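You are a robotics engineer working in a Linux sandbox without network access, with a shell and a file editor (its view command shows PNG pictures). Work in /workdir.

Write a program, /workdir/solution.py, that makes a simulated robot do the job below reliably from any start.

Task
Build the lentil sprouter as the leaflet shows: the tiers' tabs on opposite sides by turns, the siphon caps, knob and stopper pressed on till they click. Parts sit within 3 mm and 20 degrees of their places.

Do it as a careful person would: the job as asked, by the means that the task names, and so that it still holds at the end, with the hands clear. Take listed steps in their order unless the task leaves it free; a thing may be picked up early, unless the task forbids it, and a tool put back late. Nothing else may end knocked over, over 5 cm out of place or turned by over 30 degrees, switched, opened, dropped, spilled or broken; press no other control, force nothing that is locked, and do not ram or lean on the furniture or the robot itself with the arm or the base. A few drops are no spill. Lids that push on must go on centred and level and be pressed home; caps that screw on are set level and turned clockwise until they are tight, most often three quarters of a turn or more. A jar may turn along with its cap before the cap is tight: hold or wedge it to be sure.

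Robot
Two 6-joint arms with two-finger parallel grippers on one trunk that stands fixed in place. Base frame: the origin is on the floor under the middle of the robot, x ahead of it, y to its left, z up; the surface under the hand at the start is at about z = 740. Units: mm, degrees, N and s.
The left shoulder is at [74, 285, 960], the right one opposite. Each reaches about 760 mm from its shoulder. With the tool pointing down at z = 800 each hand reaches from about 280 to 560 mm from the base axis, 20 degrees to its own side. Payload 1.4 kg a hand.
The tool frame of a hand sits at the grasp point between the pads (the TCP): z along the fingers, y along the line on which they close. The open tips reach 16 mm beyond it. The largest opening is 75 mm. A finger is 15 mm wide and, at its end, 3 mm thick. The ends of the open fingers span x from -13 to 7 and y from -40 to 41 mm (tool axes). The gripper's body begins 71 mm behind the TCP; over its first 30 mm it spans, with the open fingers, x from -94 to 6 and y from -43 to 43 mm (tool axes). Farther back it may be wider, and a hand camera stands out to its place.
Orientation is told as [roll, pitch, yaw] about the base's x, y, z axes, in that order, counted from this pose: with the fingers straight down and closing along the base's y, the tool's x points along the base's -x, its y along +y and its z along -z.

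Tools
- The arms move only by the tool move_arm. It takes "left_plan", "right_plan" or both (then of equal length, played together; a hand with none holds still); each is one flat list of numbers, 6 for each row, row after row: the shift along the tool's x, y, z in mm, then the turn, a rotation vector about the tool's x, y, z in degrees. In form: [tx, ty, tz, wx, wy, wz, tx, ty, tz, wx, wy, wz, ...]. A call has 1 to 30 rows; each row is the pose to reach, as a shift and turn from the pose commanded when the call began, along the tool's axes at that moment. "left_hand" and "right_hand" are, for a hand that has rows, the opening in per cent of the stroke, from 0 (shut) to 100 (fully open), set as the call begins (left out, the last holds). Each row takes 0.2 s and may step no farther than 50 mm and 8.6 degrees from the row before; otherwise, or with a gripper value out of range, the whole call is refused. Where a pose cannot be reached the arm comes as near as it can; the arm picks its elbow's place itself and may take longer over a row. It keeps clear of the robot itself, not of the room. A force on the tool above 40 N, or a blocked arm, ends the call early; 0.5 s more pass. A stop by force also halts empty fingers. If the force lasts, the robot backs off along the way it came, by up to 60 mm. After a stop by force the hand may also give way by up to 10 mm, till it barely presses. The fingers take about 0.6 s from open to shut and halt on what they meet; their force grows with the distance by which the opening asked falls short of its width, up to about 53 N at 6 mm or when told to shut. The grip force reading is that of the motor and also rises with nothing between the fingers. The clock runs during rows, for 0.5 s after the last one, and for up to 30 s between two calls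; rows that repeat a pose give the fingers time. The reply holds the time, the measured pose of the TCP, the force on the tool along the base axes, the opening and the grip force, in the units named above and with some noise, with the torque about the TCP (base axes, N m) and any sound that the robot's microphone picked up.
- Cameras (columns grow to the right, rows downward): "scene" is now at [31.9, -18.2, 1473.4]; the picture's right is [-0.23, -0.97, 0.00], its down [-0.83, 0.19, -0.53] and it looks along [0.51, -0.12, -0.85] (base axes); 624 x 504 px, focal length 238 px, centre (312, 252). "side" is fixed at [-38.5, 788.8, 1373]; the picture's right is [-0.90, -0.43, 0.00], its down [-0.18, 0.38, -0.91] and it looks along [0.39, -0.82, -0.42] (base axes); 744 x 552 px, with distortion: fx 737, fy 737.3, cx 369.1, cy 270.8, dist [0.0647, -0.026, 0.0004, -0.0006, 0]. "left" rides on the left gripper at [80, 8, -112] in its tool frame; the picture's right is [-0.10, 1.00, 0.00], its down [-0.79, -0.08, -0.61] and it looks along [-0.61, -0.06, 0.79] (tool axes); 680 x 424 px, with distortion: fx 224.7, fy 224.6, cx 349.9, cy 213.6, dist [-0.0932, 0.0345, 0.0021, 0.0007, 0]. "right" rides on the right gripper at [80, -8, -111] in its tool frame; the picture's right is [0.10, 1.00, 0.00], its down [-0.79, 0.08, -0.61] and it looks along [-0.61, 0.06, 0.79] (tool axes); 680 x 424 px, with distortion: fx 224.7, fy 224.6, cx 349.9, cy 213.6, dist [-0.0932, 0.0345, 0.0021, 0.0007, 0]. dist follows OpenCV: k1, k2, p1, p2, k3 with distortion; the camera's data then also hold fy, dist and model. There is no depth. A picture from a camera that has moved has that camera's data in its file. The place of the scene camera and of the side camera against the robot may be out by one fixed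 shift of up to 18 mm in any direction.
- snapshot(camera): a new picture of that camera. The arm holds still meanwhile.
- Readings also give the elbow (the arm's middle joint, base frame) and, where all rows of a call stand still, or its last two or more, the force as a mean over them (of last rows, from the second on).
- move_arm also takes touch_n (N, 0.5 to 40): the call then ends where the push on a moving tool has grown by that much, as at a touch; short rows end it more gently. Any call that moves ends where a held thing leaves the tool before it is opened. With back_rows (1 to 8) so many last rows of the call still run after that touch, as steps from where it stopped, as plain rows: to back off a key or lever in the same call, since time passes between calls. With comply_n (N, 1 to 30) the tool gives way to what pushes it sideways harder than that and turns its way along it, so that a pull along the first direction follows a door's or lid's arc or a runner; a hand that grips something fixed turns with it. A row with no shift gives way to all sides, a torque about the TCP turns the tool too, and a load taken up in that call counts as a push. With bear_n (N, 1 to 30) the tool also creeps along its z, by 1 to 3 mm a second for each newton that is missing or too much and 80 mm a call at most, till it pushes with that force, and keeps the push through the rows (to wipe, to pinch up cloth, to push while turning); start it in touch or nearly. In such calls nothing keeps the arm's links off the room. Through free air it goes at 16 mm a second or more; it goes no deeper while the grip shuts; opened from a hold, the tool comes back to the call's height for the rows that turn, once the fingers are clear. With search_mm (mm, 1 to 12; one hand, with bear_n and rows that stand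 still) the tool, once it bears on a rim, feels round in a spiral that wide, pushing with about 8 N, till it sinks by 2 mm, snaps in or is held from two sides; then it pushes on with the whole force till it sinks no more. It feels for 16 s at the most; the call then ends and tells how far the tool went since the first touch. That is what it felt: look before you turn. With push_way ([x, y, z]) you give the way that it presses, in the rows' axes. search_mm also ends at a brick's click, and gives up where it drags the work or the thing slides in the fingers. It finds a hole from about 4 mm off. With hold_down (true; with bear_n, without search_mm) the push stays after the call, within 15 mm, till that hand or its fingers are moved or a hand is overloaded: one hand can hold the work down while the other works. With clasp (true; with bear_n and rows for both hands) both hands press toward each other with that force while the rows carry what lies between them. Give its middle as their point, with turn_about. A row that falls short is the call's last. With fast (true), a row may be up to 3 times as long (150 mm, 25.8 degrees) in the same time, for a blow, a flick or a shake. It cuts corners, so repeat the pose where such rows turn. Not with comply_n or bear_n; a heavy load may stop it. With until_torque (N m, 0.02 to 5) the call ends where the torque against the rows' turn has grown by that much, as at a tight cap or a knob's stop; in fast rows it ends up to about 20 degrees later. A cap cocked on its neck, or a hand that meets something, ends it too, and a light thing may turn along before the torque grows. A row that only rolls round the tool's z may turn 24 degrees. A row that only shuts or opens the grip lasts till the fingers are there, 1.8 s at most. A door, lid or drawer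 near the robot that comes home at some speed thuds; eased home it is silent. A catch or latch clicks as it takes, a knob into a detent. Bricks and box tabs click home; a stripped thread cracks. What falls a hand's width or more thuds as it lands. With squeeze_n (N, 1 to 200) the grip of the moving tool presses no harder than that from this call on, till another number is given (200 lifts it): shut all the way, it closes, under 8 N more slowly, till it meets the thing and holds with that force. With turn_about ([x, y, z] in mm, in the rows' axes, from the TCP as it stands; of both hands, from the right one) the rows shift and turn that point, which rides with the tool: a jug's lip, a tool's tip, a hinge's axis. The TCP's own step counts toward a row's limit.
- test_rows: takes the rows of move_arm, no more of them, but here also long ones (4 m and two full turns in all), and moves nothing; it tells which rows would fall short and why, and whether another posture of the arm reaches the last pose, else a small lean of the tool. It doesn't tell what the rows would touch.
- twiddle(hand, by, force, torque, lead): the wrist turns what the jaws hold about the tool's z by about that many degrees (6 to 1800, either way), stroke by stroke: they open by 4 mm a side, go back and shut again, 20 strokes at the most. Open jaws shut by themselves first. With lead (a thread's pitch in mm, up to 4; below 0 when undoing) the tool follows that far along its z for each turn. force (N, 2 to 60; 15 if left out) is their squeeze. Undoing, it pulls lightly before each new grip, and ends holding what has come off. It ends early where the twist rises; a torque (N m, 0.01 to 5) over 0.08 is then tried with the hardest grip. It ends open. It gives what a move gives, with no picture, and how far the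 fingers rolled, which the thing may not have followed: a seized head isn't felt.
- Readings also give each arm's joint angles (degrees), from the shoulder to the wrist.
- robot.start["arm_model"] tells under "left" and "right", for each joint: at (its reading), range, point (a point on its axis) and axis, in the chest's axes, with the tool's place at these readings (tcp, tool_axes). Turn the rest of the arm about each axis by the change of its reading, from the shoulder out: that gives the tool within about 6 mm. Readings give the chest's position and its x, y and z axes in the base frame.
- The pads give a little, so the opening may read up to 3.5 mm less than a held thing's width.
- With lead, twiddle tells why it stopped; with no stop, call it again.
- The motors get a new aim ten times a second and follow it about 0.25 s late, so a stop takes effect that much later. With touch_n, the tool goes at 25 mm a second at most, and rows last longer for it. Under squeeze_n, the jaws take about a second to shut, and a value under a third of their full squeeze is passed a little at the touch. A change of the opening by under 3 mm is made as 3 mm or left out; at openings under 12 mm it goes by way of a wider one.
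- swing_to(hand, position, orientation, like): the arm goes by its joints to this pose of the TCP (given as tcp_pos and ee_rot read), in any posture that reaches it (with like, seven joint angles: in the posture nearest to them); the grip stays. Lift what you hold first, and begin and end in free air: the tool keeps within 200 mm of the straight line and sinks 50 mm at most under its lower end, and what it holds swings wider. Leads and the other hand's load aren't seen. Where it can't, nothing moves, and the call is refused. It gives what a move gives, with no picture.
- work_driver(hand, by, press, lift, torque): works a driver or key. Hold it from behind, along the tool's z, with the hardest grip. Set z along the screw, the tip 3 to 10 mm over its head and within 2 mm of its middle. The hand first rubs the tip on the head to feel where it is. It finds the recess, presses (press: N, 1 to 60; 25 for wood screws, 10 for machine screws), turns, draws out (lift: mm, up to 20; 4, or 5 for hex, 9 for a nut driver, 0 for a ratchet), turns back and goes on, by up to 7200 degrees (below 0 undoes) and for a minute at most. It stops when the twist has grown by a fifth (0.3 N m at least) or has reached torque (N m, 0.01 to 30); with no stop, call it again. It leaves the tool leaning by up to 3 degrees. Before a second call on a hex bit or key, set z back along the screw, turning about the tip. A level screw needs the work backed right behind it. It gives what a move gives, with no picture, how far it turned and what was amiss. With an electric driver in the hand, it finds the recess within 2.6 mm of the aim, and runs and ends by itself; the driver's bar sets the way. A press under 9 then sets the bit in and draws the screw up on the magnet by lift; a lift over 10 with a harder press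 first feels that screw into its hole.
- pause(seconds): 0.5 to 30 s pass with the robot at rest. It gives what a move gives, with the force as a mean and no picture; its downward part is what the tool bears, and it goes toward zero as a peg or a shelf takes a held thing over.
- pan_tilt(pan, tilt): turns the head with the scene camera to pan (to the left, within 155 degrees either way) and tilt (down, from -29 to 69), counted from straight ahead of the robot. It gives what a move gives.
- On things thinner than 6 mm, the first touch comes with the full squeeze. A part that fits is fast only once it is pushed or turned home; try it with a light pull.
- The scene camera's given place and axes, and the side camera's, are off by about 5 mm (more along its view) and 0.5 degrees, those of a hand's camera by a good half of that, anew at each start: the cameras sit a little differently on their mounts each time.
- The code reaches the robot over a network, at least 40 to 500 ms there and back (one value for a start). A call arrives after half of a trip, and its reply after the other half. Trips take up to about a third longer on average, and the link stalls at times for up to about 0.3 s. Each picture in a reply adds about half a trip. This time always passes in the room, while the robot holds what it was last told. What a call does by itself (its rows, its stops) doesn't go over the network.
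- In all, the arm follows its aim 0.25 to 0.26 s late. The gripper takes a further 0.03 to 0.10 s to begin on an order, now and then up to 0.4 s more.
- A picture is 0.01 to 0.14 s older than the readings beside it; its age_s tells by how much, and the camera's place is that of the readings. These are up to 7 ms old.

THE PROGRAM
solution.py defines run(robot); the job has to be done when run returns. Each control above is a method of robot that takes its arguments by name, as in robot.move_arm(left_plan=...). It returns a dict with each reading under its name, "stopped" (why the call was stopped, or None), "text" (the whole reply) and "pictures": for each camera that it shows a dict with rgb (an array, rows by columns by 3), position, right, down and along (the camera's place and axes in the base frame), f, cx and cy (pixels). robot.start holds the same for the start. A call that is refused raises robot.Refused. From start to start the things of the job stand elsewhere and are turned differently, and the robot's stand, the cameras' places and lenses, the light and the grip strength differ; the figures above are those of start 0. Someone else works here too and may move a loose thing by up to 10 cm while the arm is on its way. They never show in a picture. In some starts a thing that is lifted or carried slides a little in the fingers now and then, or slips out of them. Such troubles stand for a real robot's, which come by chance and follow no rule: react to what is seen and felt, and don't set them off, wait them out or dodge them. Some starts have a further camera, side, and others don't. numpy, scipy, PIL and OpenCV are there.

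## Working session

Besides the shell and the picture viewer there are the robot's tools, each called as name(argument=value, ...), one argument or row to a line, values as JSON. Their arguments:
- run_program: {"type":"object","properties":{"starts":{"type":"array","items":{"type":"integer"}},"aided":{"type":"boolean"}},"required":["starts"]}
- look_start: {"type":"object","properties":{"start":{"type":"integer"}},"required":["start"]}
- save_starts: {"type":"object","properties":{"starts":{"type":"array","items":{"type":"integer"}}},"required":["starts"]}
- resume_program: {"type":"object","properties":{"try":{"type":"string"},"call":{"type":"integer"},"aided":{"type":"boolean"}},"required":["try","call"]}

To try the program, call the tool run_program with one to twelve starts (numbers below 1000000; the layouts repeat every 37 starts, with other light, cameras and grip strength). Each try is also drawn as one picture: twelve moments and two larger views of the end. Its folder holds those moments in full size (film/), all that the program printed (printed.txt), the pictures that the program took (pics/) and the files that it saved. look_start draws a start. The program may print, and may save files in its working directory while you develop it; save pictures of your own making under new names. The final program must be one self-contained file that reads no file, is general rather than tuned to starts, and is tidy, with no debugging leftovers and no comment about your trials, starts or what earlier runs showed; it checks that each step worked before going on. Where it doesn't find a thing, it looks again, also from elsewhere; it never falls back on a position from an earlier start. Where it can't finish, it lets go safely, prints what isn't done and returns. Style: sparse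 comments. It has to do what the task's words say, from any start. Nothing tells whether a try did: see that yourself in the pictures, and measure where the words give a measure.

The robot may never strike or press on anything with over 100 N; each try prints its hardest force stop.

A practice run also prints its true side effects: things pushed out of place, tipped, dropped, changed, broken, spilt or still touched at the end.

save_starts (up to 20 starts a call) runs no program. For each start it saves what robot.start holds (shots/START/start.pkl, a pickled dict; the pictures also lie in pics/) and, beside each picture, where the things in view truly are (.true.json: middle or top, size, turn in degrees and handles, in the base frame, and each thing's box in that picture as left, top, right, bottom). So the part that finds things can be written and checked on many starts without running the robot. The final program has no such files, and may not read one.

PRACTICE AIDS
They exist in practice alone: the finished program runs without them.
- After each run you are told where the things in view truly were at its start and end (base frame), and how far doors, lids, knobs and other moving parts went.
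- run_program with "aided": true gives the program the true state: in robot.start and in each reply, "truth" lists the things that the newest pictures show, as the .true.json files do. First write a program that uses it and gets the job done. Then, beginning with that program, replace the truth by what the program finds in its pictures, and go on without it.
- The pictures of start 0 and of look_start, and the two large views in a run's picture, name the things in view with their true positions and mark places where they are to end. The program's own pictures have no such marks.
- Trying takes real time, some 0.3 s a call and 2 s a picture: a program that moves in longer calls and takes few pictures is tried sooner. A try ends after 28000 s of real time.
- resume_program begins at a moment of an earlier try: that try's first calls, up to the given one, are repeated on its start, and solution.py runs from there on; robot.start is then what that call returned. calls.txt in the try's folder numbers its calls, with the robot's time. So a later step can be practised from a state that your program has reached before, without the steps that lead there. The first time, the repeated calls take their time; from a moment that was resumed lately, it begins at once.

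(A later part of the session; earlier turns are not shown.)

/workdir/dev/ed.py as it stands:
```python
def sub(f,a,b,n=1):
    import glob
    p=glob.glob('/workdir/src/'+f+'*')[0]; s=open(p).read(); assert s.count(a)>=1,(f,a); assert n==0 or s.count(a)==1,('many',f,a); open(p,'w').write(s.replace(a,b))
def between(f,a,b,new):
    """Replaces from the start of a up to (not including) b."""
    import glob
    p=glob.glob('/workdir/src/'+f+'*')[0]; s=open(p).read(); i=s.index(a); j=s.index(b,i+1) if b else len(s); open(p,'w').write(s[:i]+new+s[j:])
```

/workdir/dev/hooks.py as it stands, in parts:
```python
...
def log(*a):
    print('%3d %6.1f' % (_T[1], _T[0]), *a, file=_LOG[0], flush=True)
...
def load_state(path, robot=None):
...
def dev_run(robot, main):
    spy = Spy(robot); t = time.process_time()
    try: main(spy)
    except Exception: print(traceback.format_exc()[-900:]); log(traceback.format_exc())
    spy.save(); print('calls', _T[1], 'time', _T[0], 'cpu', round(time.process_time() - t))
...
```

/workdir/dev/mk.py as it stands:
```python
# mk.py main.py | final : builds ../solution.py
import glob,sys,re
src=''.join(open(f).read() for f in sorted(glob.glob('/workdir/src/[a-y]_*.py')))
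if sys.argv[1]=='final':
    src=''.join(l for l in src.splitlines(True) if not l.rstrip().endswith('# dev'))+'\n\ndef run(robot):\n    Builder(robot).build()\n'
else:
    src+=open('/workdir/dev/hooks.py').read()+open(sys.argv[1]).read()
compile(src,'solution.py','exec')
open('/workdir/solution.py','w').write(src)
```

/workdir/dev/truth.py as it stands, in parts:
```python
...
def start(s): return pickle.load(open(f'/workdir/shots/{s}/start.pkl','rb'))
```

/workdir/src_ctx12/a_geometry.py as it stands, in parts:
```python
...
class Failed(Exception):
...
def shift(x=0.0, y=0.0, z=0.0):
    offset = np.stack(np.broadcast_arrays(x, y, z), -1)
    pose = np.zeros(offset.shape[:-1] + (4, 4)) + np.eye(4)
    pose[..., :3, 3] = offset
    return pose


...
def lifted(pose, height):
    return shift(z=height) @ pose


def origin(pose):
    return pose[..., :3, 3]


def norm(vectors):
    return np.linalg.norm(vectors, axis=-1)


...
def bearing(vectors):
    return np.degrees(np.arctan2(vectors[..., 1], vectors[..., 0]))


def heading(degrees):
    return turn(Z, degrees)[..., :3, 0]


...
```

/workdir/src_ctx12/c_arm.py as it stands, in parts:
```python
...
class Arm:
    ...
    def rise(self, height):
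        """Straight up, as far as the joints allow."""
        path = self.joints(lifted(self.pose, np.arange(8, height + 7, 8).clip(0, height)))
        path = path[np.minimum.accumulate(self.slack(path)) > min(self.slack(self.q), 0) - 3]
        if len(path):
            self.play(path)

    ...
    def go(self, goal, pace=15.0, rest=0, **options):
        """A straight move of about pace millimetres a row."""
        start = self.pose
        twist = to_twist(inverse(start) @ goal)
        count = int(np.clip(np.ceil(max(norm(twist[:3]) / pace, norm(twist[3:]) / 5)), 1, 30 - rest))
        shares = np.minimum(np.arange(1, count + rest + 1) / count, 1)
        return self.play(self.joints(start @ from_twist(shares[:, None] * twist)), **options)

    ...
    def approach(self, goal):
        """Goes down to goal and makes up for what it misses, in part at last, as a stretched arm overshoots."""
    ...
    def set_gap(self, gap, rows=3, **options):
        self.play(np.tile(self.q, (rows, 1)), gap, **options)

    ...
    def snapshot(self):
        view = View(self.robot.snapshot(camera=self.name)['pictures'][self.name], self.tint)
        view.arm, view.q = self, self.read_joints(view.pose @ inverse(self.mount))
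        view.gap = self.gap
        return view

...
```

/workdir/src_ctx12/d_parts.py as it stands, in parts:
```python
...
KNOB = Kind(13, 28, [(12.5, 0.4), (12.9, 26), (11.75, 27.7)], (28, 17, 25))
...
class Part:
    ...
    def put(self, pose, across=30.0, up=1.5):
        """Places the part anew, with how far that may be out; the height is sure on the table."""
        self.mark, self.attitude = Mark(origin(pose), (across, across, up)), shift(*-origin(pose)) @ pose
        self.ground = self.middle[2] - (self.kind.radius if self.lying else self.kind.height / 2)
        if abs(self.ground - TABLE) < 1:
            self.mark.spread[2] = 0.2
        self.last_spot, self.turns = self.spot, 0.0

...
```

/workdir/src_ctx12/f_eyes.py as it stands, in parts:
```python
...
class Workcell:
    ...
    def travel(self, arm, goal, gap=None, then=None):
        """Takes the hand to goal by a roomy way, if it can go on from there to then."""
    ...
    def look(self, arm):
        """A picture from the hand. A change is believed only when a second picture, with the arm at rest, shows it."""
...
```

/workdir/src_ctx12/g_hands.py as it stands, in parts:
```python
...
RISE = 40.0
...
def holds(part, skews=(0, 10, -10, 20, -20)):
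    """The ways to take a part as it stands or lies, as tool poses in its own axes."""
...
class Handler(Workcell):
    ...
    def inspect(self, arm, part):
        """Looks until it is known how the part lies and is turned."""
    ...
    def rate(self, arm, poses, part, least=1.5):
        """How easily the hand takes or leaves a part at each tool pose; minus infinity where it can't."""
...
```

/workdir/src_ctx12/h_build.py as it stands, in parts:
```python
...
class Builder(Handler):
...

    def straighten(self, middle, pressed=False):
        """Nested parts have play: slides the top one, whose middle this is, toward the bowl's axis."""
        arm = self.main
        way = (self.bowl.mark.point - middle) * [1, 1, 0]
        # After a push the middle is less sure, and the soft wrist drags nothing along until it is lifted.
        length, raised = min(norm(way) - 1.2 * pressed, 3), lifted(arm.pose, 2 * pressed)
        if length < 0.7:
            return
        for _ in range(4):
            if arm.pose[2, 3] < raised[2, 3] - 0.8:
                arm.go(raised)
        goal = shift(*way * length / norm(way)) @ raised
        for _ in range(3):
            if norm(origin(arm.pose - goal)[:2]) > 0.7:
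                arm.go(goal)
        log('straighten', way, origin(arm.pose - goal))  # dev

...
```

```bash
cd /workdir && for s in 173003 16223 288061 424242; do echo == $s; grep -E "LEAN|straighten" runs/056_start$s/out.txt | sed -E 's/ +/ /g; s/\[ /[/g; s/ \]/]/g; s/sprouting //; s/straighten/str/' | cut -c1-210 | grep -vE "finding|placing"; done
```

```text
== 173003
 49 81.8 LEAN before str False way [-1. 1.] true [0.8 -1.] est bowl err [5.5 10.]
 50 83.0 str [-0.99 0.97 -0.] [0.55 0.44 0.28]
 51 83.0 LEAN after str true [-0.2 -1.] est bowl err [5.5 10.]
 58 93.2 LEAN stacking the green tier true [0.8 -1.] est [0.8 -1.2] bowl err [4.4 11.7]
139 234.0 LEAN before str True way [-1.2 0.6] true [0.7 -1.] est [1.1 -1.] bowl err [4.4 11.5]
140 234.0 LEAN after str true [0.7 -1.] est [1.1 -1.] bowl err [4.4 11.5]
144 238.1 LEAN pressing a cap into the green tier true [0.7 -1.] est [1.1 -1.] bowl err [4.4 11.5]
166 272.4 LEAN before str False way [-1.4 -0.5] true [0.7 -1.] [2.3 -1.] est [1.2 -0.5] bowl err [4.4 11.2]
169 275.4 str [-1.38 -0.48 -0.] [1.16 -0.43 0.2]
170 275.4 LEAN after str true [0.7 -1.] [2.3 -1.] est [1.2 -0.5] bowl err [4.4 11.2]
177 281.8 LEAN stacking the yellow tier true [0.7 -1.] [2.3 -1.] est [1.2 -0.5] [2.1 0.1] bowl err [4.2 11.]
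207 328.7 LEAN before str True way [-2.3 0.2] true [0.8 -1.] [2.3 -1.] est [1.2 -0.5] [2.3 -0.2] bowl err [4.2 11.]
213 334.4 str [-2.28 0.22 -0.] [0.18 -0.08 0.09]
214 334.4 LEAN after str true [0.8 -1.] [1.3 -1.] est [1.2 -0.5] [2.3 -0.2] bowl err [4.2 11.]
218 338.2 LEAN pressing a cap into the yellow tier true [0.8 -1.] [1.3 -1.] est [1.2 -0.5] [2.3 -0.2] bowl err [4.2 11.]
253 388.2 LEAN before str False way [-4.5 2.5] true [0.7 -1.] [2.3 -2.] [3. -2.1] est [1.2 -0.5] [2.9 -1.5] bowl err [4. 11.4]
255 390.4 str [-4.49 2.54 -0.] [-0.37 -0.28 0.09]
256 390.4 LEAN after str true [0.7 -1.] [1.3 -2.] [-0. -2.1] est [1.2 -0.5] [2.9 -1.5] bowl err [4. 11.4]
263 399.3 LEAN stacking the orange tier true [0.7 -1.] [1.3 -2.] [-0. -2.1] est [1.2 -0.5] [2.9 -1.5] [1.2 -2.3] bowl err [4. 11.7]
294 457.1 LEAN before str True way [-0.8 2.5] true [0.7 -1.] [1.3 -2.] [-0. -3.1] est [1.3 -0.5] [2.9 -1.5] [0.6 -2.6] bowl err [4. 11.7]
297 460.1 str [-0.81 2.47 -0.] [-0.5 -0.31 -1.26]
298 460.1 LEAN after str true [0.7 -1.] [0.3 -2.] [-0. -3.1] est [1.3 -0.5] [2.9 -1.5] [0.6 -2.6] bowl err [4. 11.7]
302 463.9 LEAN pressing a cap into the orange tier true [0.7 -1.] [0.3 -2.] [-0. -3.1] est [1.3 -0.5] [2.9 -1.5] [0.6 -2.6] bowl err [4. 11.7]
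324 501.8 LEAN before str False way [-1.7 0.7] true [0.7 -1.] [0.3 -2.] [-0. -2.1] [0. -1.] est [1.3 -0.5] [2.9 -1.3] [0.2 -1.] bowl err [4.1 11.3]
327 504.8 str [-1.65 0.69 -0.] [-0.27 -0.67 0.67]
328 504.8 LEAN after str true [0.7 -1.] [0.3 -2.] [-1. -2.1] [-2. -2.] est [1.3 -0.5] [2.9 -1.3] [0.2 -1.] bowl err [4.1 11.3]
335 511.3 LEAN putting the lid on true [0.7 -1.] [0.3 -2.] [-1. -2.1] [-2. -2.] est [1.3 -0.5] [2.9 -1.3] [0.3 -1.] [-0.5 -1.8] bowl err [4. 11.4]
369 560.6 LEAN before str True way [-0.6 2.1] true [0.7 -1.] [0.3 -2.] [-1. -2.1] [0. -1.] est [1.3 -0.5] [3. -1.3] [0.4 -1.] [-0.4 -2.1] bowl err [4. 11.4]
373 564.5 str [-0.64 2.06 -0.] [-0.52 -0.37 -0.78]
374 564.5 LEAN after str true [0.7 -1.] [0.3 -2.] [-1. -2.1] [-1. -2.] est [1.3 -0.5] [3. -1.3] [0.4 -1.] [-0.4 -2.1] bowl err [4. 11.4]
378 568.3 LEAN pressing the knob on true [0.7 -1.] [0.3 -2.] [-1. -2.1] [-1. -2.] est [1.3 -0.5] [3. -1.3] [0.4 -1.] [-0.4 -2.1] bowl err [4. 11.4]
415 619.1 LEAN before str True way [-0.6 1.8] true [0.7 -1.] [0.3 -2.] [-1. -2.1] [0. -3.] est [1.3 -0.5] [3.1 -1.3] [0.4 -0.9] [0.5 -2.7] bowl err [3.8 11.5]
416 619.1 LEAN after str true [0.7 -1.] [0.3 -2.] [-1. -2.1] [0. -3.] est [1.3 -0.5] [3.1 -1.3] [0.4 -0.9] [0.5 -2.7] bowl err [3.8 11.5]
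420 623.1 LEAN pressing the stopper on true [0.7 -1.] [0.3 -2.] [-1. -2.1] [0. -2.] est [1.3 -0.5] [3.1 -1.3] [0.4 -0.9] [0.5 -2.7] bowl err [3.8 11.5]
424 629.6 LEAN end true [0.7 -1.] [0.3 -2.] [-1. -2.1] [0. -2.] est [1.3 -0.5] [3.1 -1.3] [0.4 -0.9] [0.5 -2.7] bowl err [3.8 11.5]
== 16223
123 181.9 LEAN before str False way [-1.2 1.8] true [1. 0.] est bowl err [0.5 -1.4]
124 183.1 str [-1.16 1.84 -0.] [0.7 0.03 -0.12]
125 183.1 LEAN after str true [1. 0.] est bowl err [0.5 -1.4]
132 190.9 LEAN stacking the green tier true [1. 0.] est [0.7 -0.5] bowl err [0.4 -0.1]
188 282.9 LEAN before str True way [-1.2 0.1] true [1. -1.] est [0.7 -0.4] bowl err [0.1 -0.1]
189 282.9 LEAN after str true [1. -1.] est [0.7 -0.4] bowl err [0.1 -0.1]
193 286.4 LEAN pressing a cap into the green tier true [1. -1.] est [0.7 -0.4] bowl err [0.1 -0.1]
214 317.0 LEAN before str False way [-1.7 -1.] true [0.8 -1.] [2.3 -1.] est [0.8 -0.5] bowl err [0. -0.1]
217 319.7 str [-1.74 -0.96 -0.] [-0.68 -0.68 -0.15]
218 319.7 LEAN after str true [0.8 -1.] [-0.7 -1.] est [0.8 -0.5] bowl err [0. -0.1]
225 326.9 LEAN stacking the yellow tier true [0.8 -1.] [-0.7 -1.] est [0.8 -0.5] [-1.1 -0.1] bowl err [-0. -0.3]
309 469.8 LEAN before str True way [0.9 -0.3] true [0.8 -1.] [0.3 -1.] est [0.9 -0.4] [-0.9 -0.6] bowl err [-0.2 -0.2]
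310 469.8 LEAN after str true [0.8 -1.] [0.3 -1.] est [0.9 -0.4] [-0.9 -0.6] bowl err [-0.2 -0.2]
314 473.3 LEAN pressing a cap into the yellow tier true [0.8 -1.] [0.3 -1.] est [0.9 -0.4] [-0.9 -0.6] bowl err [-0.2 -0.2]
352 518.1 LEAN before str False way [-1.9 3.6] true [0.8 -1.] [0.3 -2.] [0.5 -3.] est [0.9 -0.4] [0.6 -1.9] bowl err [-0.5 0.1]
353 519.1 str [-1.88 3.55 -0.] [0.62 0.21 0.02]
354 519.1 LEAN after str true [0.8 -1.] [0.3 -2.] [0.5 -2.] est [0.9 -0.4] [0.6 -1.9] bowl err [-0.5 0.1]
361 527.8 LEAN stacking the orange tier true [0.8 -1.] [0.3 -2.] [0.5 -2.] est [0.9 -0.4] [0.6 -2.] [1.4 -2.3] bowl err [-0.6 0.4]
391 570.5 LEAN before str True way [-2.2 2.3] true [0.8 -1.] [0.3 -2.] [1.5 -3.] est [0.9 -0.4] [0.6 -1.9] [1.5 -2.3] bowl err [-0.6 0.3]
394 573.1 str [-2.25 2.31 -0.] [0.32 -0.26 -0.98]
395 573.1 LEAN after str true [0.8 -1.] [0.3 -2.] [0.5 -3.] est [0.9 -0.4] [0.6 -1.9] [1.5 -2.3] bowl err [-0.6 0.3]
399 576.5 LEAN pressing a cap into the orange tier true [0.8 -1.] [0.3 -2.] [0.5 -3.] est [0.9 -0.4] [0.6 -1.9] [1.5 -2.3] bowl err [-0.6 0.3]
421 611.9 LEAN before str False way [-2.3 0.4] true [0.8 -1.] [0.3 -2.] [0.5 -2.] [1. -1.] est [0.9 -0.4] [0.7 -1.8] [0.4 -0.8] bowl err [-0.5 0.]
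424 614.5 str [-2.27 0.41 -0.] [0.56 -0.39 -0.31]
425 614.5 LEAN after str true [0.8 -1.] [0.3 -2.] [0.5 -2.] [-1. -1.] est [0.9 -0.4] [0.7 -1.8] [0.4 -0.8] bowl err [-0.5 0.]
432 620.5 LEAN putting the lid on true [0.8 -1.] [0.3 -2.] [-0.5 -1.] [-1. -1.] est [0.9 -0.4] [0.7 -1.8] [0.4 -0.7] [-0.8 0.9] bowl err [-0.4 -0.1]
470 669.4 LEAN before str True way [0.5 -0.4] true [0.8 -1.] [0.3 -2.] [-0.5 -1.] [1. -1.] est [0.9 -0.4] [0.8 -1.9] [0.5 -0.8] [-0.4 -0.2] bowl err [-0.5 -0.]
471 669.4 LEAN after str true [0.8 -1.] [0.3 -2.] [-0.5 -1.] [1. -1.] est [0.9 -0.4] [0.8 -1.9] [0.5 -0.8] [-0.4 -0.2] bowl err [-0.5 -0.]
475 672.9 LEAN pressing the knob on true [0.8 -1.] [0.3 -2.] [-0.5 -1.] [1. -1.] est [0.9 -0.4] [0.8 -1.9] [0.5 -0.8] [-0.4 -0.2] bowl err [-0.5 -0.]
514 722.9 LEAN before str True way [0.8 3.] true [0.8 -1.] [0.3 -2.] [-0.5 -1.] [0. -1.] est [0.9 -0.4] [0.9 -1.9] [0.5 -0.8] [1.2 -0.9] bowl err [-0.8 0.1]
519 727.2 str [0.79 3.01 -0.] [0.23 -0.18 -0.79]
520 727.2 LEAN after str true [0.8 -1.] [0.3 -2.] [0.5 -1.] [1. -1.] est [0.9 -0.4] [0.9 -1.9] [0.5 -0.8] [1.2 -0.9] bowl err [-0.8 0.1]
524 730.6 LEAN pressing the stopper on true [0.8 -1.] [0.3 -2.] [0.5 -1.] [1. -1.] est [0.9 -0.4] [0.9 -1.9] [0.5 -0.8] [1.2 -0.9] bowl err [-0.8 0.1]
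527 735.1 LEAN end true [0.8 -1.] [0.3 -2.] [0.5 -1.] [1. -1.] est [0.9 -0.4] [0.9 -1.9] [0.5 -0.8] [1.2 -0.9] bowl err [-0.8 0.1]
== 288061
 55 98.0 LEAN before str False way [-1.3 0.3] true [-0.2 -0.] est bowl err [14. -1.7]
 57 100.5 str [-1.26 0.3 -0.] [0.57 0.22 0.02]
 58 100.5 LEAN after str true [-0.2 -0.] est bowl err [14. -1.7]
 65 108.9 LEAN stacking the green tier true [-0.2 -0.] est [-0.7 -0.5] bowl err [14.4 -1.]
118 208.0 LEAN before str True way [-0.5 0.3] true [0.8 -0.] est [-0.1 -0.5] bowl err [14.1 -1.1]
119 208.0 LEAN after str true [0.8 -0.] est [-0.1 -0.5] bowl err [14.1 -1.1]
123 212.6 LEAN pressing a cap into the green tier true [0.8 -0.] est [-0.1 -0.5] bowl err [14.1 -1.1]
146 249.7 LEAN before str False way [-1.7 -0.9] true [0.8 -0.] [2.3 -1.] est [1.3 -0.5] bowl err [13.4 -1.]
149 253.3 str [-1.66 -0.87 -0.] [-0.23 -0.67 0.65]
150 253.3 LEAN after str true [0.8 -1.] [0.3 -1.] est [1.3 -0.5] bowl err [13.4 -1.]
157 261.8 LEAN stacking the yellow tier true [0.8 -1.] [0.3 -1.] est [1.3 -0.5] [0.5 0.2] bowl err [13.1 -1.3]
185 311.5 LEAN before str True way [-1.3 0.5] true [0.7 -1.] [0.3 -2.] est [1.3 -0.3] [0.2 -0.1] bowl err [13.1 -1.3]
186 311.5 LEAN after str true [0.7 -1.] [0.3 -2.] est [1.3 -0.3] [0.2 -0.1] bowl err [13.1 -1.3]
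190 316.5 LEAN pressing a cap into the yellow tier true [0.7 -1.] [0.3 -2.] est [1.3 -0.3] [0.2 -0.1] bowl err [13.1 -1.3]
223 366.6 LEAN before str False way [-3.3 3.4] true [0.7 -1.] [1.3 -3.] [2.1 -3.] est [1.3 -0.3] [1.7 -1.6] bowl err [12.7 -0.9]
226 370.2 str [-3.29 3.42 -0.] [-0.15 -0.11 0.06]
227 370.2 LEAN after str true [0.7 -1.] [1.3 -3.] [1.1 -3.] est [1.3 -0.3] [1.7 -1.6] bowl err [12.7 -0.9]
234 378.6 LEAN stacking the orange tier true [0.7 -1.] [1.3 -3.] [0.1 -3.] est [1.3 -0.4] [1.7 -1.6] [1.3 -2.7] bowl err [12.6 -0.6]
260 425.0 LEAN before str True way [-2.2 3.2] true [0.7 -1.] [1.3 -3.] [1.1 -3.] est [1.5 -0.5] [1.8 -1.7] [1.5 -3.] bowl err [12.5 -0.4]
264 429.5 str [-2.19 3.21 -0.] [0.3 -0.06 -0.61]
265 429.5 LEAN after str true [0.7 -1.] [0.3 -3.] [-0.9 -3.] est [1.5 -0.5] [1.8 -1.7] [1.5 -3.] bowl err [12.5 -0.4]
269 433.6 LEAN pressing a cap into the orange tier true [0.7 -1.] [0.3 -3.] [0.1 -3.] est [1.5 -0.5] [1.8 -1.7] [1.5 -3.] bowl err [12.5 -0.4]
291 465.4 LEAN before str False way [-3.2 1.6] true [0.7 -1.] [0.3 -3.] [0.1 -3.] [1. -2.] est [1.5 -0.3] [1.9 -1.6] [0.8 -1.6] bowl err [12.6 -0.8]
294 468.8 str [-3.16 1.61 -0.] [0.65 -0.53 0.15]
295 468.8 LEAN after str true [0.7 -1.] [0.3 -3.] [0.1 -3.] [0. -2.] est [1.5 -0.3] [1.9 -1.6] [0.8 -1.6] bowl err [12.6 -0.8]
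302 476.4 LEAN putting the lid on true [0.7 -1.] [0.3 -3.] [0.1 -3.] [0. -2.] est [1.5 -0.3] [1.9 -1.6] [0.8 -1.7] [0.7 -1.5] bowl err [12.6 -0.7]
346 540.5 LEAN before str True way [-0.9 3.8] true [0.7 -1.] [0.3 -3.] [0.1 -3.] [0. -4.] est [1.5 -0.3] [2. -1.6] [0.9 -1.6] [1.1 -2.] bowl err [12.5 -0.7]
349 544.0 str [-0.93 3.76 -0.] [-0.46 -0.32 -0.35]
350 544.0 LEAN after str true [0.7 -1.] [0.3 -3.] [0.1 -3.] [-1. -4.] est [1.5 -0.3] [2. -1.6] [0.9 -1.6] [1.1 -2.] bowl err [12.5 -0.7]
354 548.1 LEAN pressing the knob on true [0.7 -1.] [0.3 -3.] [0.1 -3.] [-1. -3.] est [1.5 -0.3] [2. -1.6] [0.9 -1.6] [1.1 -2.] bowl err [12.5 -0.7]
390 603.6 LEAN before str True way [-1.1 2.3] true [0.7 -1.] [0.3 -3.] [0.1 -3.] [0. -4.] est [1.5 -0.3] [2.1 -1.6] [1. -1.7] [0.5 -3.3] bowl err [12.5 -0.5]
396 610.2 str [-1.1 2.33 -0.] [-0.5 0.11 -0.19]
397 610.2 LEAN after str true [0.7 -1.] [0.3 -3.] [0.1 -3.] [-1. -3.] est [1.5 -0.3] [2.1 -1.6] [1. -1.7] [0.5 -3.3] bowl err [12.5 -0.5]
401 614.2 LEAN pressing the stopper on true [0.7 -1.] [0.3 -3.] [0.1 -3.] [-1. -3.] est [1.5 -0.3] [2.1 -1.6] [1. -1.7] [0.5 -3.3] bowl err [12.5 -0.5]
404 620.0 LEAN end true [0.7 -1.] [0.3 -3.] [0.1 -3.] [-1. -3.] est [1.5 -0.3] [2.1 -1.6] [1. -1.7] [0.5 -3.3] bowl err [12.5 -0.5]
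== 424242
 76 123.3 LEAN before str False way [-0.8 0.5] true [0.3 1.] est bowl err [-0.5 4.]
 79 125.7 str [-0.79 0.48 -0.] [0.3 0.68 0.21]
 80 125.7 LEAN after str true [0.3 1.] est bowl err [-0.5 4.]
 87 131.1 LEAN stacking the green tier true [0.3 1.] est [1.5 -0.3] bowl err [-1.6 5.7]
118 174.1 LEAN before str True way [-0.6 0.3] true [0.3 1.] est [0.4 0.2] bowl err [-0.7 5.3]
119 174.1 LEAN after str true [0.3 1.] est [0.4 0.2] bowl err [-0.7 5.3]
123 177.4 LEAN pressing a cap into the green tier true [0.3 1.] est [0.4 0.2] bowl err [-0.7 5.3]
145 208.7 LEAN before str False way [-0.1 -0.1] true [0.1 -0.] [1. -0.9] est [0.1 -1.4] bowl err [-0.5 6.4]
146 208.7 LEAN after str true [0.1 -0.] [1. -0.9] est [0.1 -1.4] bowl err [-0.5 6.4]
153 214.0 LEAN stacking the yellow tier true [0.1 -0.] [1. -0.9] est [0.1 -1.4] [0.5 -0.9] bowl err [-0.7 6.4]
213 305.8 LEAN before str True way [-1. 0.6] true [0.1 -0.] [0. 0.1] est [0.1 -1.5] [0.6 -1.] bowl err [-0.7 6.5]
214 305.8 LEAN after str true [0.1 -0.] [0. 0.1] est [0.1 -1.5] [0.6 -1.] bowl err [-0.7 6.5]
218 309.1 LEAN pressing a cap into the yellow tier true [0.1 -0.] [0. -0.9] est [0.1 -1.5] [0.6 -1.] bowl err [-0.7 6.5]
255 359.3 LEAN before str False way [-0.3 3.2] true [0.1 -0.] [0. -0.9] [-0. -1.1] est [0.1 -1.5] [-0.1 -1.5] bowl err [-0.5 6.7]
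258 361.7 str [-0.32 3.24 -0.] [0.08 0.24 -0.29]
259 361.7 LEAN after str true [0.1 -0.] [0. -0.9] [-0. -0.1] est [0.1 -1.5] [-0.1 -1.5] bowl err [-0.5 6.7]
266 370.3 LEAN stacking the orange tier true [0.1 -0.] [0. -0.9] [-0. -0.1] est [0.1 -1.6] [-0.1 -1.5] [-0. -0.9] bowl err [-0.4 6.9]
350 508.9 LEAN before str True way [-1.1 -1.1] true [0.1 -0.] [0. -0.9] [1. -1.1] est [0.2 -1.5] [0. -1.5] [0.4 -0.6] bowl err [-0.6 6.9]
351 508.9 LEAN after str true [0.1 -0.] [0. -0.9] [1. -1.1] est [0.2 -1.5] [0. -1.5] [0.4 -0.6] bowl err [-0.6 6.9]
355 512.4 LEAN pressing a cap into the orange tier true [0.1 -0.] [0. -0.9] [1. -1.1] est [0.2 -1.5] [0. -1.5] [0.4 -0.6] bowl err [-0.6 6.9]
376 541.1 LEAN before str False way [-3.1 -0.4] true [0.1 -0.] [0. -0.9] [1. -0.1] [2. 1.] est [0.2 -1.5] [0. -1.5] [0.6 0.4] bowl err [-0.6 6.7]
379 543.5 str [-3.09 -0.39 -0.] [-0.74 -0.49 1.06]
380 543.5 LEAN after str true [0.1 -0.] [0. -0.9] [-1. -0.1] [-2. 0.] est [0.2 -1.5] [0. -1.5] [0.6 0.4] bowl err [-0.6 6.7]
387 548.5 LEAN putting the lid on true [0.1 -0.] [0. -0.9] [-1. -0.1] [-2. 0.] est [0.2 -1.5] [0. -1.5] [0.6 0.4] [-1.1 0.7] bowl err [-0.7 6.6]
422 593.4 LEAN before str True way [1.3 -0.5] true [0.1 -0.] [0. -0.9] [-1. -0.1] [-2. -1.] est [0.2 -1.6] [0.1 -1.5] [0.7 0.4] [-1. -0.2] bowl err [-0.8 6.7]
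423 593.4 LEAN after str true [0.1 -0.] [0. -0.9] [-1. -0.1] [-2. -1.] est [0.2 -1.6] [0.1 -1.5] [0.7 0.4] [-1. -0.2] bowl err [-0.8 6.7]
427 596.8 LEAN pressing the knob on true [0.1 -0.] [0. -0.9] [-1. -0.1] [-2. -1.] est [0.2 -1.6] [0.1 -1.5] [0.7 0.4] [-1. -0.2] bowl err [-0.8 6.7]
463 643.6 LEAN before str True way [-3.3 0.2] true [1.1 -0.] [0. -0.9] [1. -0.1] [2. -1.] est [0.2 -1.5] [0.1 -1.5] [0.7 0.4] [-1. -1.] bowl err [-0.7 6.8]
470 649.1 str [-3.34 0.21 -0.] [-1.05 -0.31 -0.73]
471 649.1 LEAN after str true [1.1 -0.] [0. -0.9] [-0. -1.1] [-1. -1.] est [0.2 -1.5] [0.1 -1.5] [0.7 0.4] [-1. -1.] bowl err [-0.7 6.8]
475 652.3 LEAN pressing the stopper on true [1.1 -0.] [0. -0.9] [-0. -1.1] [-1. -1.] est [0.2 -1.5] [0.1 -1.5] [0.7 0.4] [-1. -1.] bowl err [-0.7 6.8]
478 657.0 LEAN end true [1.1 -0.] [0. -0.9] [-0. -1.1] [-1. -1.] est [0.2 -1.5] [0.1 -1.5] [0.7 0.4] [-1. -1.] bowl err [-0.7 6.8]
```

```bash
cd /workdir && sed -n 1,104p src/f_eyes.py; sed -n 260,268p src/f_eyes.py; sed -n 450,480p src/f_eyes.py; ls runs/056_start288061 | tr '\n' ' '; for s in 173003 16223 424242; do ls runs/056_start$s | grep done11; done; cat dev/e21.py
```

```text
# ---------------------------------------------------------------- moving about and looking

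# Middles and half sizes of the plate that carries the arms and of the arms' own feet.
BODY = np.array([((40, 0, 875), (132, 435, 20)), ((60, 300, 920), (60, 60, 40)), ((60, -300, 920), (60, 60, 40))])
# Where to look first: share of the way from right to left, depth on the table, swing and lean of the hand.
SURVEY = [(0.15, 150, 15, -10), (0.3, 260, 50, 20), (0.5, 140, -30, -10), (0.85, 160, -45, 0), (0.7, 280, 10, 25),
          (0.55, 130, 55, -10)]


class Workcell:
    def __init__(self, robot):
        self.robot = robot
        self.arms = [Arm(robot, 'right'), Arm(robot, 'left')]
        self.main, self.active = None, self.arms[0]
        self.calibration = Calibration(self.arms)
        self.room = Room()
        self.bowl, self.lid = Part('bowl', BOWL, 'white'), Part('lid', LID, 'white')
        self.tiers = [Part(colour + ' tier', TIER, colour) for colour in ('green', 'yellow', 'orange')]
        self.caps = [Part('siphon cap', CAP, 'red') for _ in range(3)]
        self.knob, self.stopper = Part('knob', KNOB, 'wood'), Part('stopper', STOPPER, 'blue')
        self.parts = [self.bowl, *self.tiers, self.lid, *self.caps, self.knob, self.stopper]
        self.stack = [self.bowl]
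        self.span, self.last_goal, self.bad_goals = None, None, []
        self.random = np.random.default_rng(0)

    def standing(self):
        return [part for part in self.parts if part.mark]

    def nearest(self, part):
        return min(self.arms, key=lambda arm: norm(part.middle - origin(arm.base)))

    def clearance(self, arm, poses, gap, ignore=(), load=None):
        """The least room round the hand and its load at each pose; the table counts as farther than it is."""
        points, radii = arm.balls(poses, gap)
        if load is not None:
            points = np.concatenate([points, carry(poses, load)], -2)
            radii = np.append(radii, np.zeros(len(load)))
        room = np.minimum(self.room.distance(points), points[..., 2] - TABLE + np.where(radii < 2, 8, 3))
        for middle, half in BODY:
            room = np.minimum(room, norm(np.maximum(np.abs(points - middle) - half, 0)) - 8)
        for part in self.standing():
            near = norm(points - part.middle) < part.kind.radius + 110
            if part not in ignore and near.any():
                room[near] = np.minimum(room[near], part.distance(points[near]))
        for other in self.arms:
            if other is not arm:
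                centres, sizes = other.balls(other.pose, other.gap)
                for centre, size in zip(centres[-30::2], sizes[-30::2]):
                    room = np.minimum(room, norm(points - centre) - size - 40)
        return (room - radii).min(-1)

    def travel(self, arm, goal, gap=None, then=None):
        """Takes the hand to goal by a roomy way, if it can go on from there to then."""
        arm.wobble = np.eye(4)
        self.last_goal = goal if then is None else then
        for _ in range(3):
            ends = arm.joints(np.array([goal] if then is None else [goal, then]))
            if not np.isfinite(ends).all():
                raise Failed('a pose is out of reach')
            paths = self.plan(arm, ends[0], max(arm.gap, gap or 0))
            path = next((path for path in paths if arm.admits(np.vstack([path[::2], ends[1:]]))), None)
            if path is None:
                raise Failed('there is no free way for the hand')
            if arm.follow(path, gap):
                return
            blocked = arm.reply['stopped'] or arm.leaning
            reached = np.argmin(norm(path - arm.q))
            arm.play(path[np.maximum(reached - np.arange(1, 9), 0)])
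            if blocked:
                break
        raise Failed('the arm is held up on its way')

    def plan(self, arm, end, gap):
        """Paths of joint readings, best first. Each has three waypoints, which are varied while room is lacking."""
        start, load = arm.q, carry(arm.grip, arm.held.kind.hull) if arm.held else None
        blend = np.maximum(1 - np.abs(np.linspace(0, 4, 49)[:, None] - np.arange(5)), 0)

        def judge(routes):
            paths = blend @ routes
            poses = arm.pose_at(paths)
            room = self.clearance(arm, poses, gap, load=load)
            length = np.cumsum(norm(np.diff(origin(poses), axis=1)) + np.abs(np.diff(paths, axis=1)).max(-1), 1)
            length = np.pad(length, ((0, 0), (1, 0)))
            wanted = np.minimum(room[:, :1] + length / 3, room[:, -1:] + (length[:, -1:] - length) / 3)
            lack = np.maximum(np.minimum(wanted, 25) - room, 0)
            cramp = np.maximum(min(arm.slack(routes[0, ::4]).min(), 3) - arm.slack(routes).min(1), 0)
            worst = (lack * np.where(room < 8, 2, 1)).max(1) + 3 * cramp
            return length[:, -1] + 30 * worst + 30 * lack.mean(1), worst

        routes = np.array([[start, *waypoints, end] for waypoints in self.waypoints(arm, start, end)])
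        routes = routes[np.isfinite(routes).all((1, 2))]
        costs, lacks = judge(routes)
        random = self.random
        for size in np.geomspace(16, 3, 16):
            if lacks[np.argmin(costs)] < 4:
                break
            trials = routes[np.argsort(costs)[random.geometric(0.25, 32).clip(1, len(costs)) - 1]]
            change = random.normal(size=(32, 3, 6)) * (random.random((32, 3, 1)) < 0.6) + random.normal(size=(32, 1, 6))
            trials[:, 1:4] += change * size * [0.5, 0.5, 0.7, 1, 1, 1.5] * (random.random((32, 1, 6)) < 0.6)
            trials[:, 1:4] = np.clip(trials[:, 1:4], JOINT_LOW + 4, JOINT_HIGH - 4)
            routes, costs, lacks = map(np.concatenate, zip((routes, costs, lacks), (trials, *judge(trials))))
        order = np.argsort(costs)
            mount = from_twist(arm.errors[12:]) @ arm.mount
            arm.wobble = mount @ wobble @ inverse(mount)
            log('  look', arm.name, len(seen), 'wobble', view.sighting['wobble'], 'miss', view.sighting['miss'])  # dev
        return True

    def scene(self):
        picture = self.robot.snapshot(camera='scene')['pictures']['scene']
        return View(picture, table_tint(picture['rgb']))

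        room = self.clearance(arm, poses, STROKE, load=load) if len(poses) else np.zeros(0)
        return poses, distance[keep], swing[keep], lean[keep], room

    def survey(self, arm):
        """Pictures from several sides, new ones each time, which calibrate the arm and show what stands where."""
        change = arm.calibrated * self.random.uniform(-1, 1, np.shape(SURVEY)) * (0.25, 90, 50, 15)
        views = []
        for share, depth, swing_wish, lean_wish in SURVEY + change:
            target = self.room.spot(self.span[0] + share * np.ptp(self.span), depth)
            poses, distance, swing, lean, room = self.viewpoints(arm, target, (300, 350, 400, 460, 530), (14, 25, 38))
            merit = np.minimum(room, 40) * 4 - distance / 4 - abs(lean - lean_wish) * 1.5 - abs(swing - swing_wish)
            if len(poses) and room[np.argmax(merit)] > 25:
                self.travel(arm, poses[np.argmax(merit)], STROKE)
                views.append(self.look(arm))
        if not arm.calibrated:
            if not arm.measure_mount(views):
                raise Failed('the fingertips cannot be made out')
            self.calibration.solve(6)
            arm.calibrated = True
            for _ in range(2):
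                self.review(views)
        return views

    def review(self, views):
        """Measures earlier views anew with what is known by now."""
        for view in views:
            stale = getattr(view, 'sighting', None)
            self.calibration.sightings = [other for other in self.calibration.sightings if other is not stale]
            view.pose = view.arm.camera(view.q, view.arm.errors)
            self.measure(view)
            self.cover(view)
calls.pkl calls.txt film film.png out.txt pics printed.txt solution.py state_024_done1.pkl state_028_done2.pkl state_049_over_green.pkl state_065_done3.pkl state_110_over_cap.pkl state_123_done4.pkl state_140_over_yellow.pkl state_157_done5.pkl state_175_over_cap.pkl state_190_done6.pkl state_217_over_orange.pkl state_234_done7.pkl state_252_over_cap.pkl state_269_done8.pkl state_285_over_lid.pkl state_302_done9.pkl state_320_over_knob.pkl state_354_done10.pkl state_375_over_stopper.pkl state_401_done11.pkl state_420_done11.pkl
state_524_done11.pkl
state_475_done11.pkl
from ed import *
between('h_','    def straighten(self, middle','    def is_nested(',"""    def straighten(self, middle, pressed=False):
        \"\"\"Nested parts have play: slides the top one, whose middle this is, toward the bowl's axis.\"\"\"
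        arm = self.main
        way = (self.bowl.mark.point - middle) * [1, 1, 0]
        # After a push the middle is less sure, and the soft wrist drags nothing along until it is lifted.
        length, raised = min(norm(way) - 1.2 * pressed, 3), lifted(arm.pose, 2 * pressed)
        if length < 0.7:
            return
        for _ in range(4):
            if arm.pose[2, 3] < raised[2, 3] - 0.8:
                arm.go(raised)
        goal = shift(*way * length / norm(way)) @ raised
        for _ in range(3):
            if norm(origin(arm.pose - goal)[:2]) > 0.7:
                arm.go(goal)
        log('straighten', way, origin(arm.pose - goal))  # dev

""")
sub('h_',"arm.grip - entry), 2.0)","arm.grip - entry), pressed=True)")
```

```bash
cd /workdir/dev && cat > lean2.py <<'E'


def stack_truth(cell, tag):
    cell.robot.snapshot(camera='side' if 'side' in cell.robot.start.get('pictures', {}) else 'scene')
    found, yaws = {}, []
    for t in cell.robot.truth or []:
        for n in ('bowl', 'green', 'yellow', 'orange', 'sprouter lid'):
            if n in t['name']: found[n] = np.array(t['centre']) - ('tier' in t['name']) * 10 * heading(t['yaw']); yaws.append(t['yaw'])
    if 'bowl' not in found: return log('LEAN', tag, 'no bowl')
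    log('LEAN', tag, 'true', *[(found[n] - found['bowl'])[:2].round(1) for n in ('green', 'yellow', 'orange', 'sprouter lid') if n in found], 'est', (cell.lid.mark.point - cell.bowl.mark.point)[:2].round(1), 'yaws', yaws)


def slide(self, target):
    arm, lid, knob = self.main, self.lid, self.knob
    knob.put(shift(*origin(lid.pose @ shift(z=10))), 3, 3)
    self.stopper.put(lid.pose @ shift(35, 0, 11.5), 3, 3)
    poses = knob.pose @ holds(knob)
    lean = -np.degrees(np.arcsin(np.clip(poses[:, 2, 0], -1, 1)))
    merit = self.rate(arm, poses, knob) - np.abs(lean - 12)
    goal = poses[np.argmax(merit)]
    log('LEAN hold merit %.0f lean %.0f closing %.0f' % (merit.max(), lean[np.argmax(merit)], bearing(goal[:3, 1])))
    self.travel(arm, lifted(goal, RISE), KNOB.opening, then=goal)
    for height in (KNOB.hold_depth + 5, 0):
        self.look(arm)
        if not arm.approach(shift(*(lid.mark.point - knob.mark.point)[:2]) @ lifted(goal, height)):
            raise Failed('something is in the way')
    view = self.look(arm)
    stack_truth(self, '  open about knob, lid seen %s' % (lid.seen is view))
    hand = arm.pose
    across = hand[:3, 1] * [1, 1, 0]
    middle = lid.mark.point + across * (across @ (origin(hand) - lid.mark.point))
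    arm.set_gap(0, 4)
    way = (self.bowl.mark.point + [*target, 0] - middle) * [1, 1, 0]
    stack_truth(self, '  shut gap %.1f expect %s way %s' % (arm.gap, (middle - self.bowl.mark.point)[:2].round(1), way[:2].round(1)))
    goal = shift(*way) @ hand
    for _ in range(3):
        if norm(origin(arm.pose - goal)[:2]) > 0.5:
            arm.go(goal)
    stack_truth(self, '  moved, miss %s' % origin(arm.pose - goal).round(1))
    arm.set_gap(KNOB.opening, 4)
    lid.put(shift(*way * 0.7) @ lid.pose, 3, 0.4)
    arm.rise(RISE)
    self.inspect(arm, lid)
    stack_truth(self, 'after, target %s' % (target,))


def main(spy):
    x = spy.start['right_tcp_pos']
    cell = load_state(STATE, spy)
    cell.inspect(cell.main, cell.lid)
    stack_truth(cell, 'begin')
    for target in [(0, 0), (0, 0), (0, -3), (0, 0), (3, 0), (0, 0), (-2, 2), (0, 0)]:
        slide(cell, target)


def run(robot):
    dev_run(robot, main)
E
(echo; echo "STATE='/workdir/runs/056_start288061/state_401_done11.pkl'"; cat lean2.py) > tmp_main.py && python mk.py tmp_main.py && sed -n '399,404p' ../runs/056_start288061/calls.txt | cut -c1-150
```

```text
399 614.2 s move_arm
400 614.5 s snapshot
401 614.9 s snapshot
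402 615.6 s test_rows
403 620.0 s move_arm
404 620.3 s snapshot
```

resume_program(
  try="056_start288061",
  call=401,
  aided=true,
)

```text
start 288061: the program ran to its end; ended at 615 s after 0 calls; force stops 0; side effects: none; picture: runs/057_start288061/film.png
truly, at the start (base frame, mm): sprouter catch bowl middle [543.0, -224.0, 765.0], turned -89.0 degrees; green sprouting tier middle [570.0, -478.0, 761.0], turned -132.0 degrees; yellow sprouting tier middle [410.0, -5.0, 761.0], turned 67.0 degrees; orange sprouting tier middle [571.0, -52.0, 761.0], turned 11.0 degrees; sprouter lid middle [401.0, -416.0, 752.0], turned -69.0 degrees; siphon cap middle [453.0, -146.0, 751.0], turned -78.0 degrees; siphon cap middle [399.0, -225.0, 751.0], turned -95.0 degrees; siphon cap middle [470.0, -338.0, 749.0], turned 59.0 degrees; wooden lid knob middle [326.0, -238.0, 754.0], turned -15.0 degrees; filler stopper middle [353.0, -310.0, 752.0], turned 21.0 degrees; vent cap middle [343.0, 153.0, 748.0], turned -89.0 degrees; stuffer crosshead middle [437.0, 214.0, 751.0], turned -85.0 degrees; hand wheel middle [533.0, 151.0, 752.0], turned -89.0 degrees; wing nut middle [346.0, 293.0, 750.0], turned -59.0 degrees; stuffer piston middle [576.0, 246.0, 822.0], turned -149.0 degrees
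truly, at the end (base frame, mm): sprouter catch bowl middle [543.0, -224.0, 765.0], turned -89.0 degrees; green sprouting tier middle [544.0, -235.0, 805.0], turned -88.0 degrees; yellow sprouting tier middle [543.0, -217.0, 841.0], turned 92.0 degrees; orange sprouting tier middle [544.0, -237.0, 877.0], turned -85.0 degrees; sprouter lid middle [542.0, -227.0, 904.0], turned -85.0 degrees; siphon cap middle [545.0, -251.0, 877.0], turned -31.0 degrees; siphon cap middle [544.0, -249.0, 805.0], turned 71.0 degrees; wooden lid knob middle [542.0, -227.0, 916.0], turned 30.0 degrees; filler stopper middle [545.0, -262.0, 915.0], turned 154.0 degrees; leaflet middle [792.0, -221.0, 873.0], turned -89.0 degrees; wing nut middle [345.0, 378.0, 750.0], turned -119.0 degrees; stuffing nozzle middle [374.0, 478.0, 751.0], turned -89.0 degrees; wing nut middle [346.0, 293.0, 750.0], turned -59.0 degrees; piston seal middle [436.0, 604.0, 745.0], turned -89.0 degrees
Traceback (most recent call last):
  File "solution.py", line 2075, in dev_run
    try: main(spy)
         ~~~~^^^^^
  File "solution.py", line 2134, in main
    cell = load_state(STATE, spy)
  File "solution.py", line 2065, in load_state
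    cell = U(open(path, "rb")).load(); cell.robot = robot; cell.room.__dict__.setdefault("end", getattr(cell.room, "ends", [0])[0]); cell.room.build(cell.room.heights)
  File "solution.py", line 2064, in persistent_load
    def persistent_load(s, k): return globals()[k]
                                      ~~~~~~~~~^^^
KeyError: 'Dev'

calls 0 time 0.0 cpu 0
```

```bash
cd /workdir/dev && sed -i 's/^def main(spy):/Dev = Builder\n\n\ndef main(spy):/; /x = spy.start/d' lean2.py && (echo; echo "STATE='/workdir/runs/056_start288061/state_401_done11.pkl'"; cat lean2.py) > tmp_main.py && python mk.py tmp_main.py
```

```text
(no output)
```

resume_program(
  try="056_start288061",
  call=401,
  aided=true,
)

```text
start 288061: the program ran to its end; ended at 826 s after 173 calls; force stops 0; side effects: none; picture: runs/058_start288061/film.png
truly, at the start (base frame, mm): sprouter catch bowl middle [543.0, -224.0, 765.0], turned -89.0 degrees; green sprouting tier middle [570.0, -478.0, 761.0], turned -132.0 degrees; yellow sprouting tier middle [410.0, -5.0, 761.0], turned 67.0 degrees; orange sprouting tier middle [571.0, -52.0, 761.0], turned 11.0 degrees; sprouter lid middle [401.0, -416.0, 752.0], turned -69.0 degrees; siphon cap middle [453.0, -146.0, 751.0], turned -78.0 degrees; siphon cap middle [399.0, -225.0, 751.0], turned -95.0 degrees; siphon cap middle [470.0, -338.0, 749.0], turned 59.0 degrees; wooden lid knob middle [326.0, -238.0, 754.0], turned -15.0 degrees; filler stopper middle [353.0, -310.0, 752.0], turned 21.0 degrees; vent cap middle [343.0, 153.0, 748.0], turned -89.0 degrees; stuffer crosshead middle [437.0, 214.0, 751.0], turned -85.0 degrees; hand wheel middle [533.0, 151.0, 752.0], turned -89.0 degrees; wing nut middle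 [346.0, 293.0, 750.0], turned -59.0 degrees; stuffer piston middle [576.0, 246.0, 822.0], turned -149.0 degrees
truly, at the end (base frame, mm): sprouter catch bowl middle [543.0, -224.0, 765.0], turned -89.0 degrees; green sprouting tier middle [544.0, -235.0, 805.0], turned -88.0 degrees; yellow sprouting tier middle [542.0, -215.0, 841.0], turned 93.0 degrees; orange sprouting tier middle [542.0, -234.0, 877.0], turned -85.0 degrees; sprouter lid middle [542.0, -224.0, 904.0], turned -85.0 degrees; wooden lid knob middle [542.0, -224.0, 916.0], turned 30.0 degrees; filler stopper middle [545.0, -259.0, 915.0], turned 155.0 degrees; leaflet middle [792.0, -221.0, 873.0], turned -89.0 degrees; wing nut middle [345.0, 378.0, 750.0], turned -119.0 degrees; stuffing nozzle middle [374.0, 478.0, 751.0], turned -89.0 degrees; wing nut middle [346.0, 293.0, 750.0], turned -59.0 degrees; piston seal middle [436.0, 604.0, 745.0], turned -89.0 degrees; hand wheel middle [533.0, 151.0, 752.0], turned -89.0 degrees
calls 574 time 824.5 cpu 13
```

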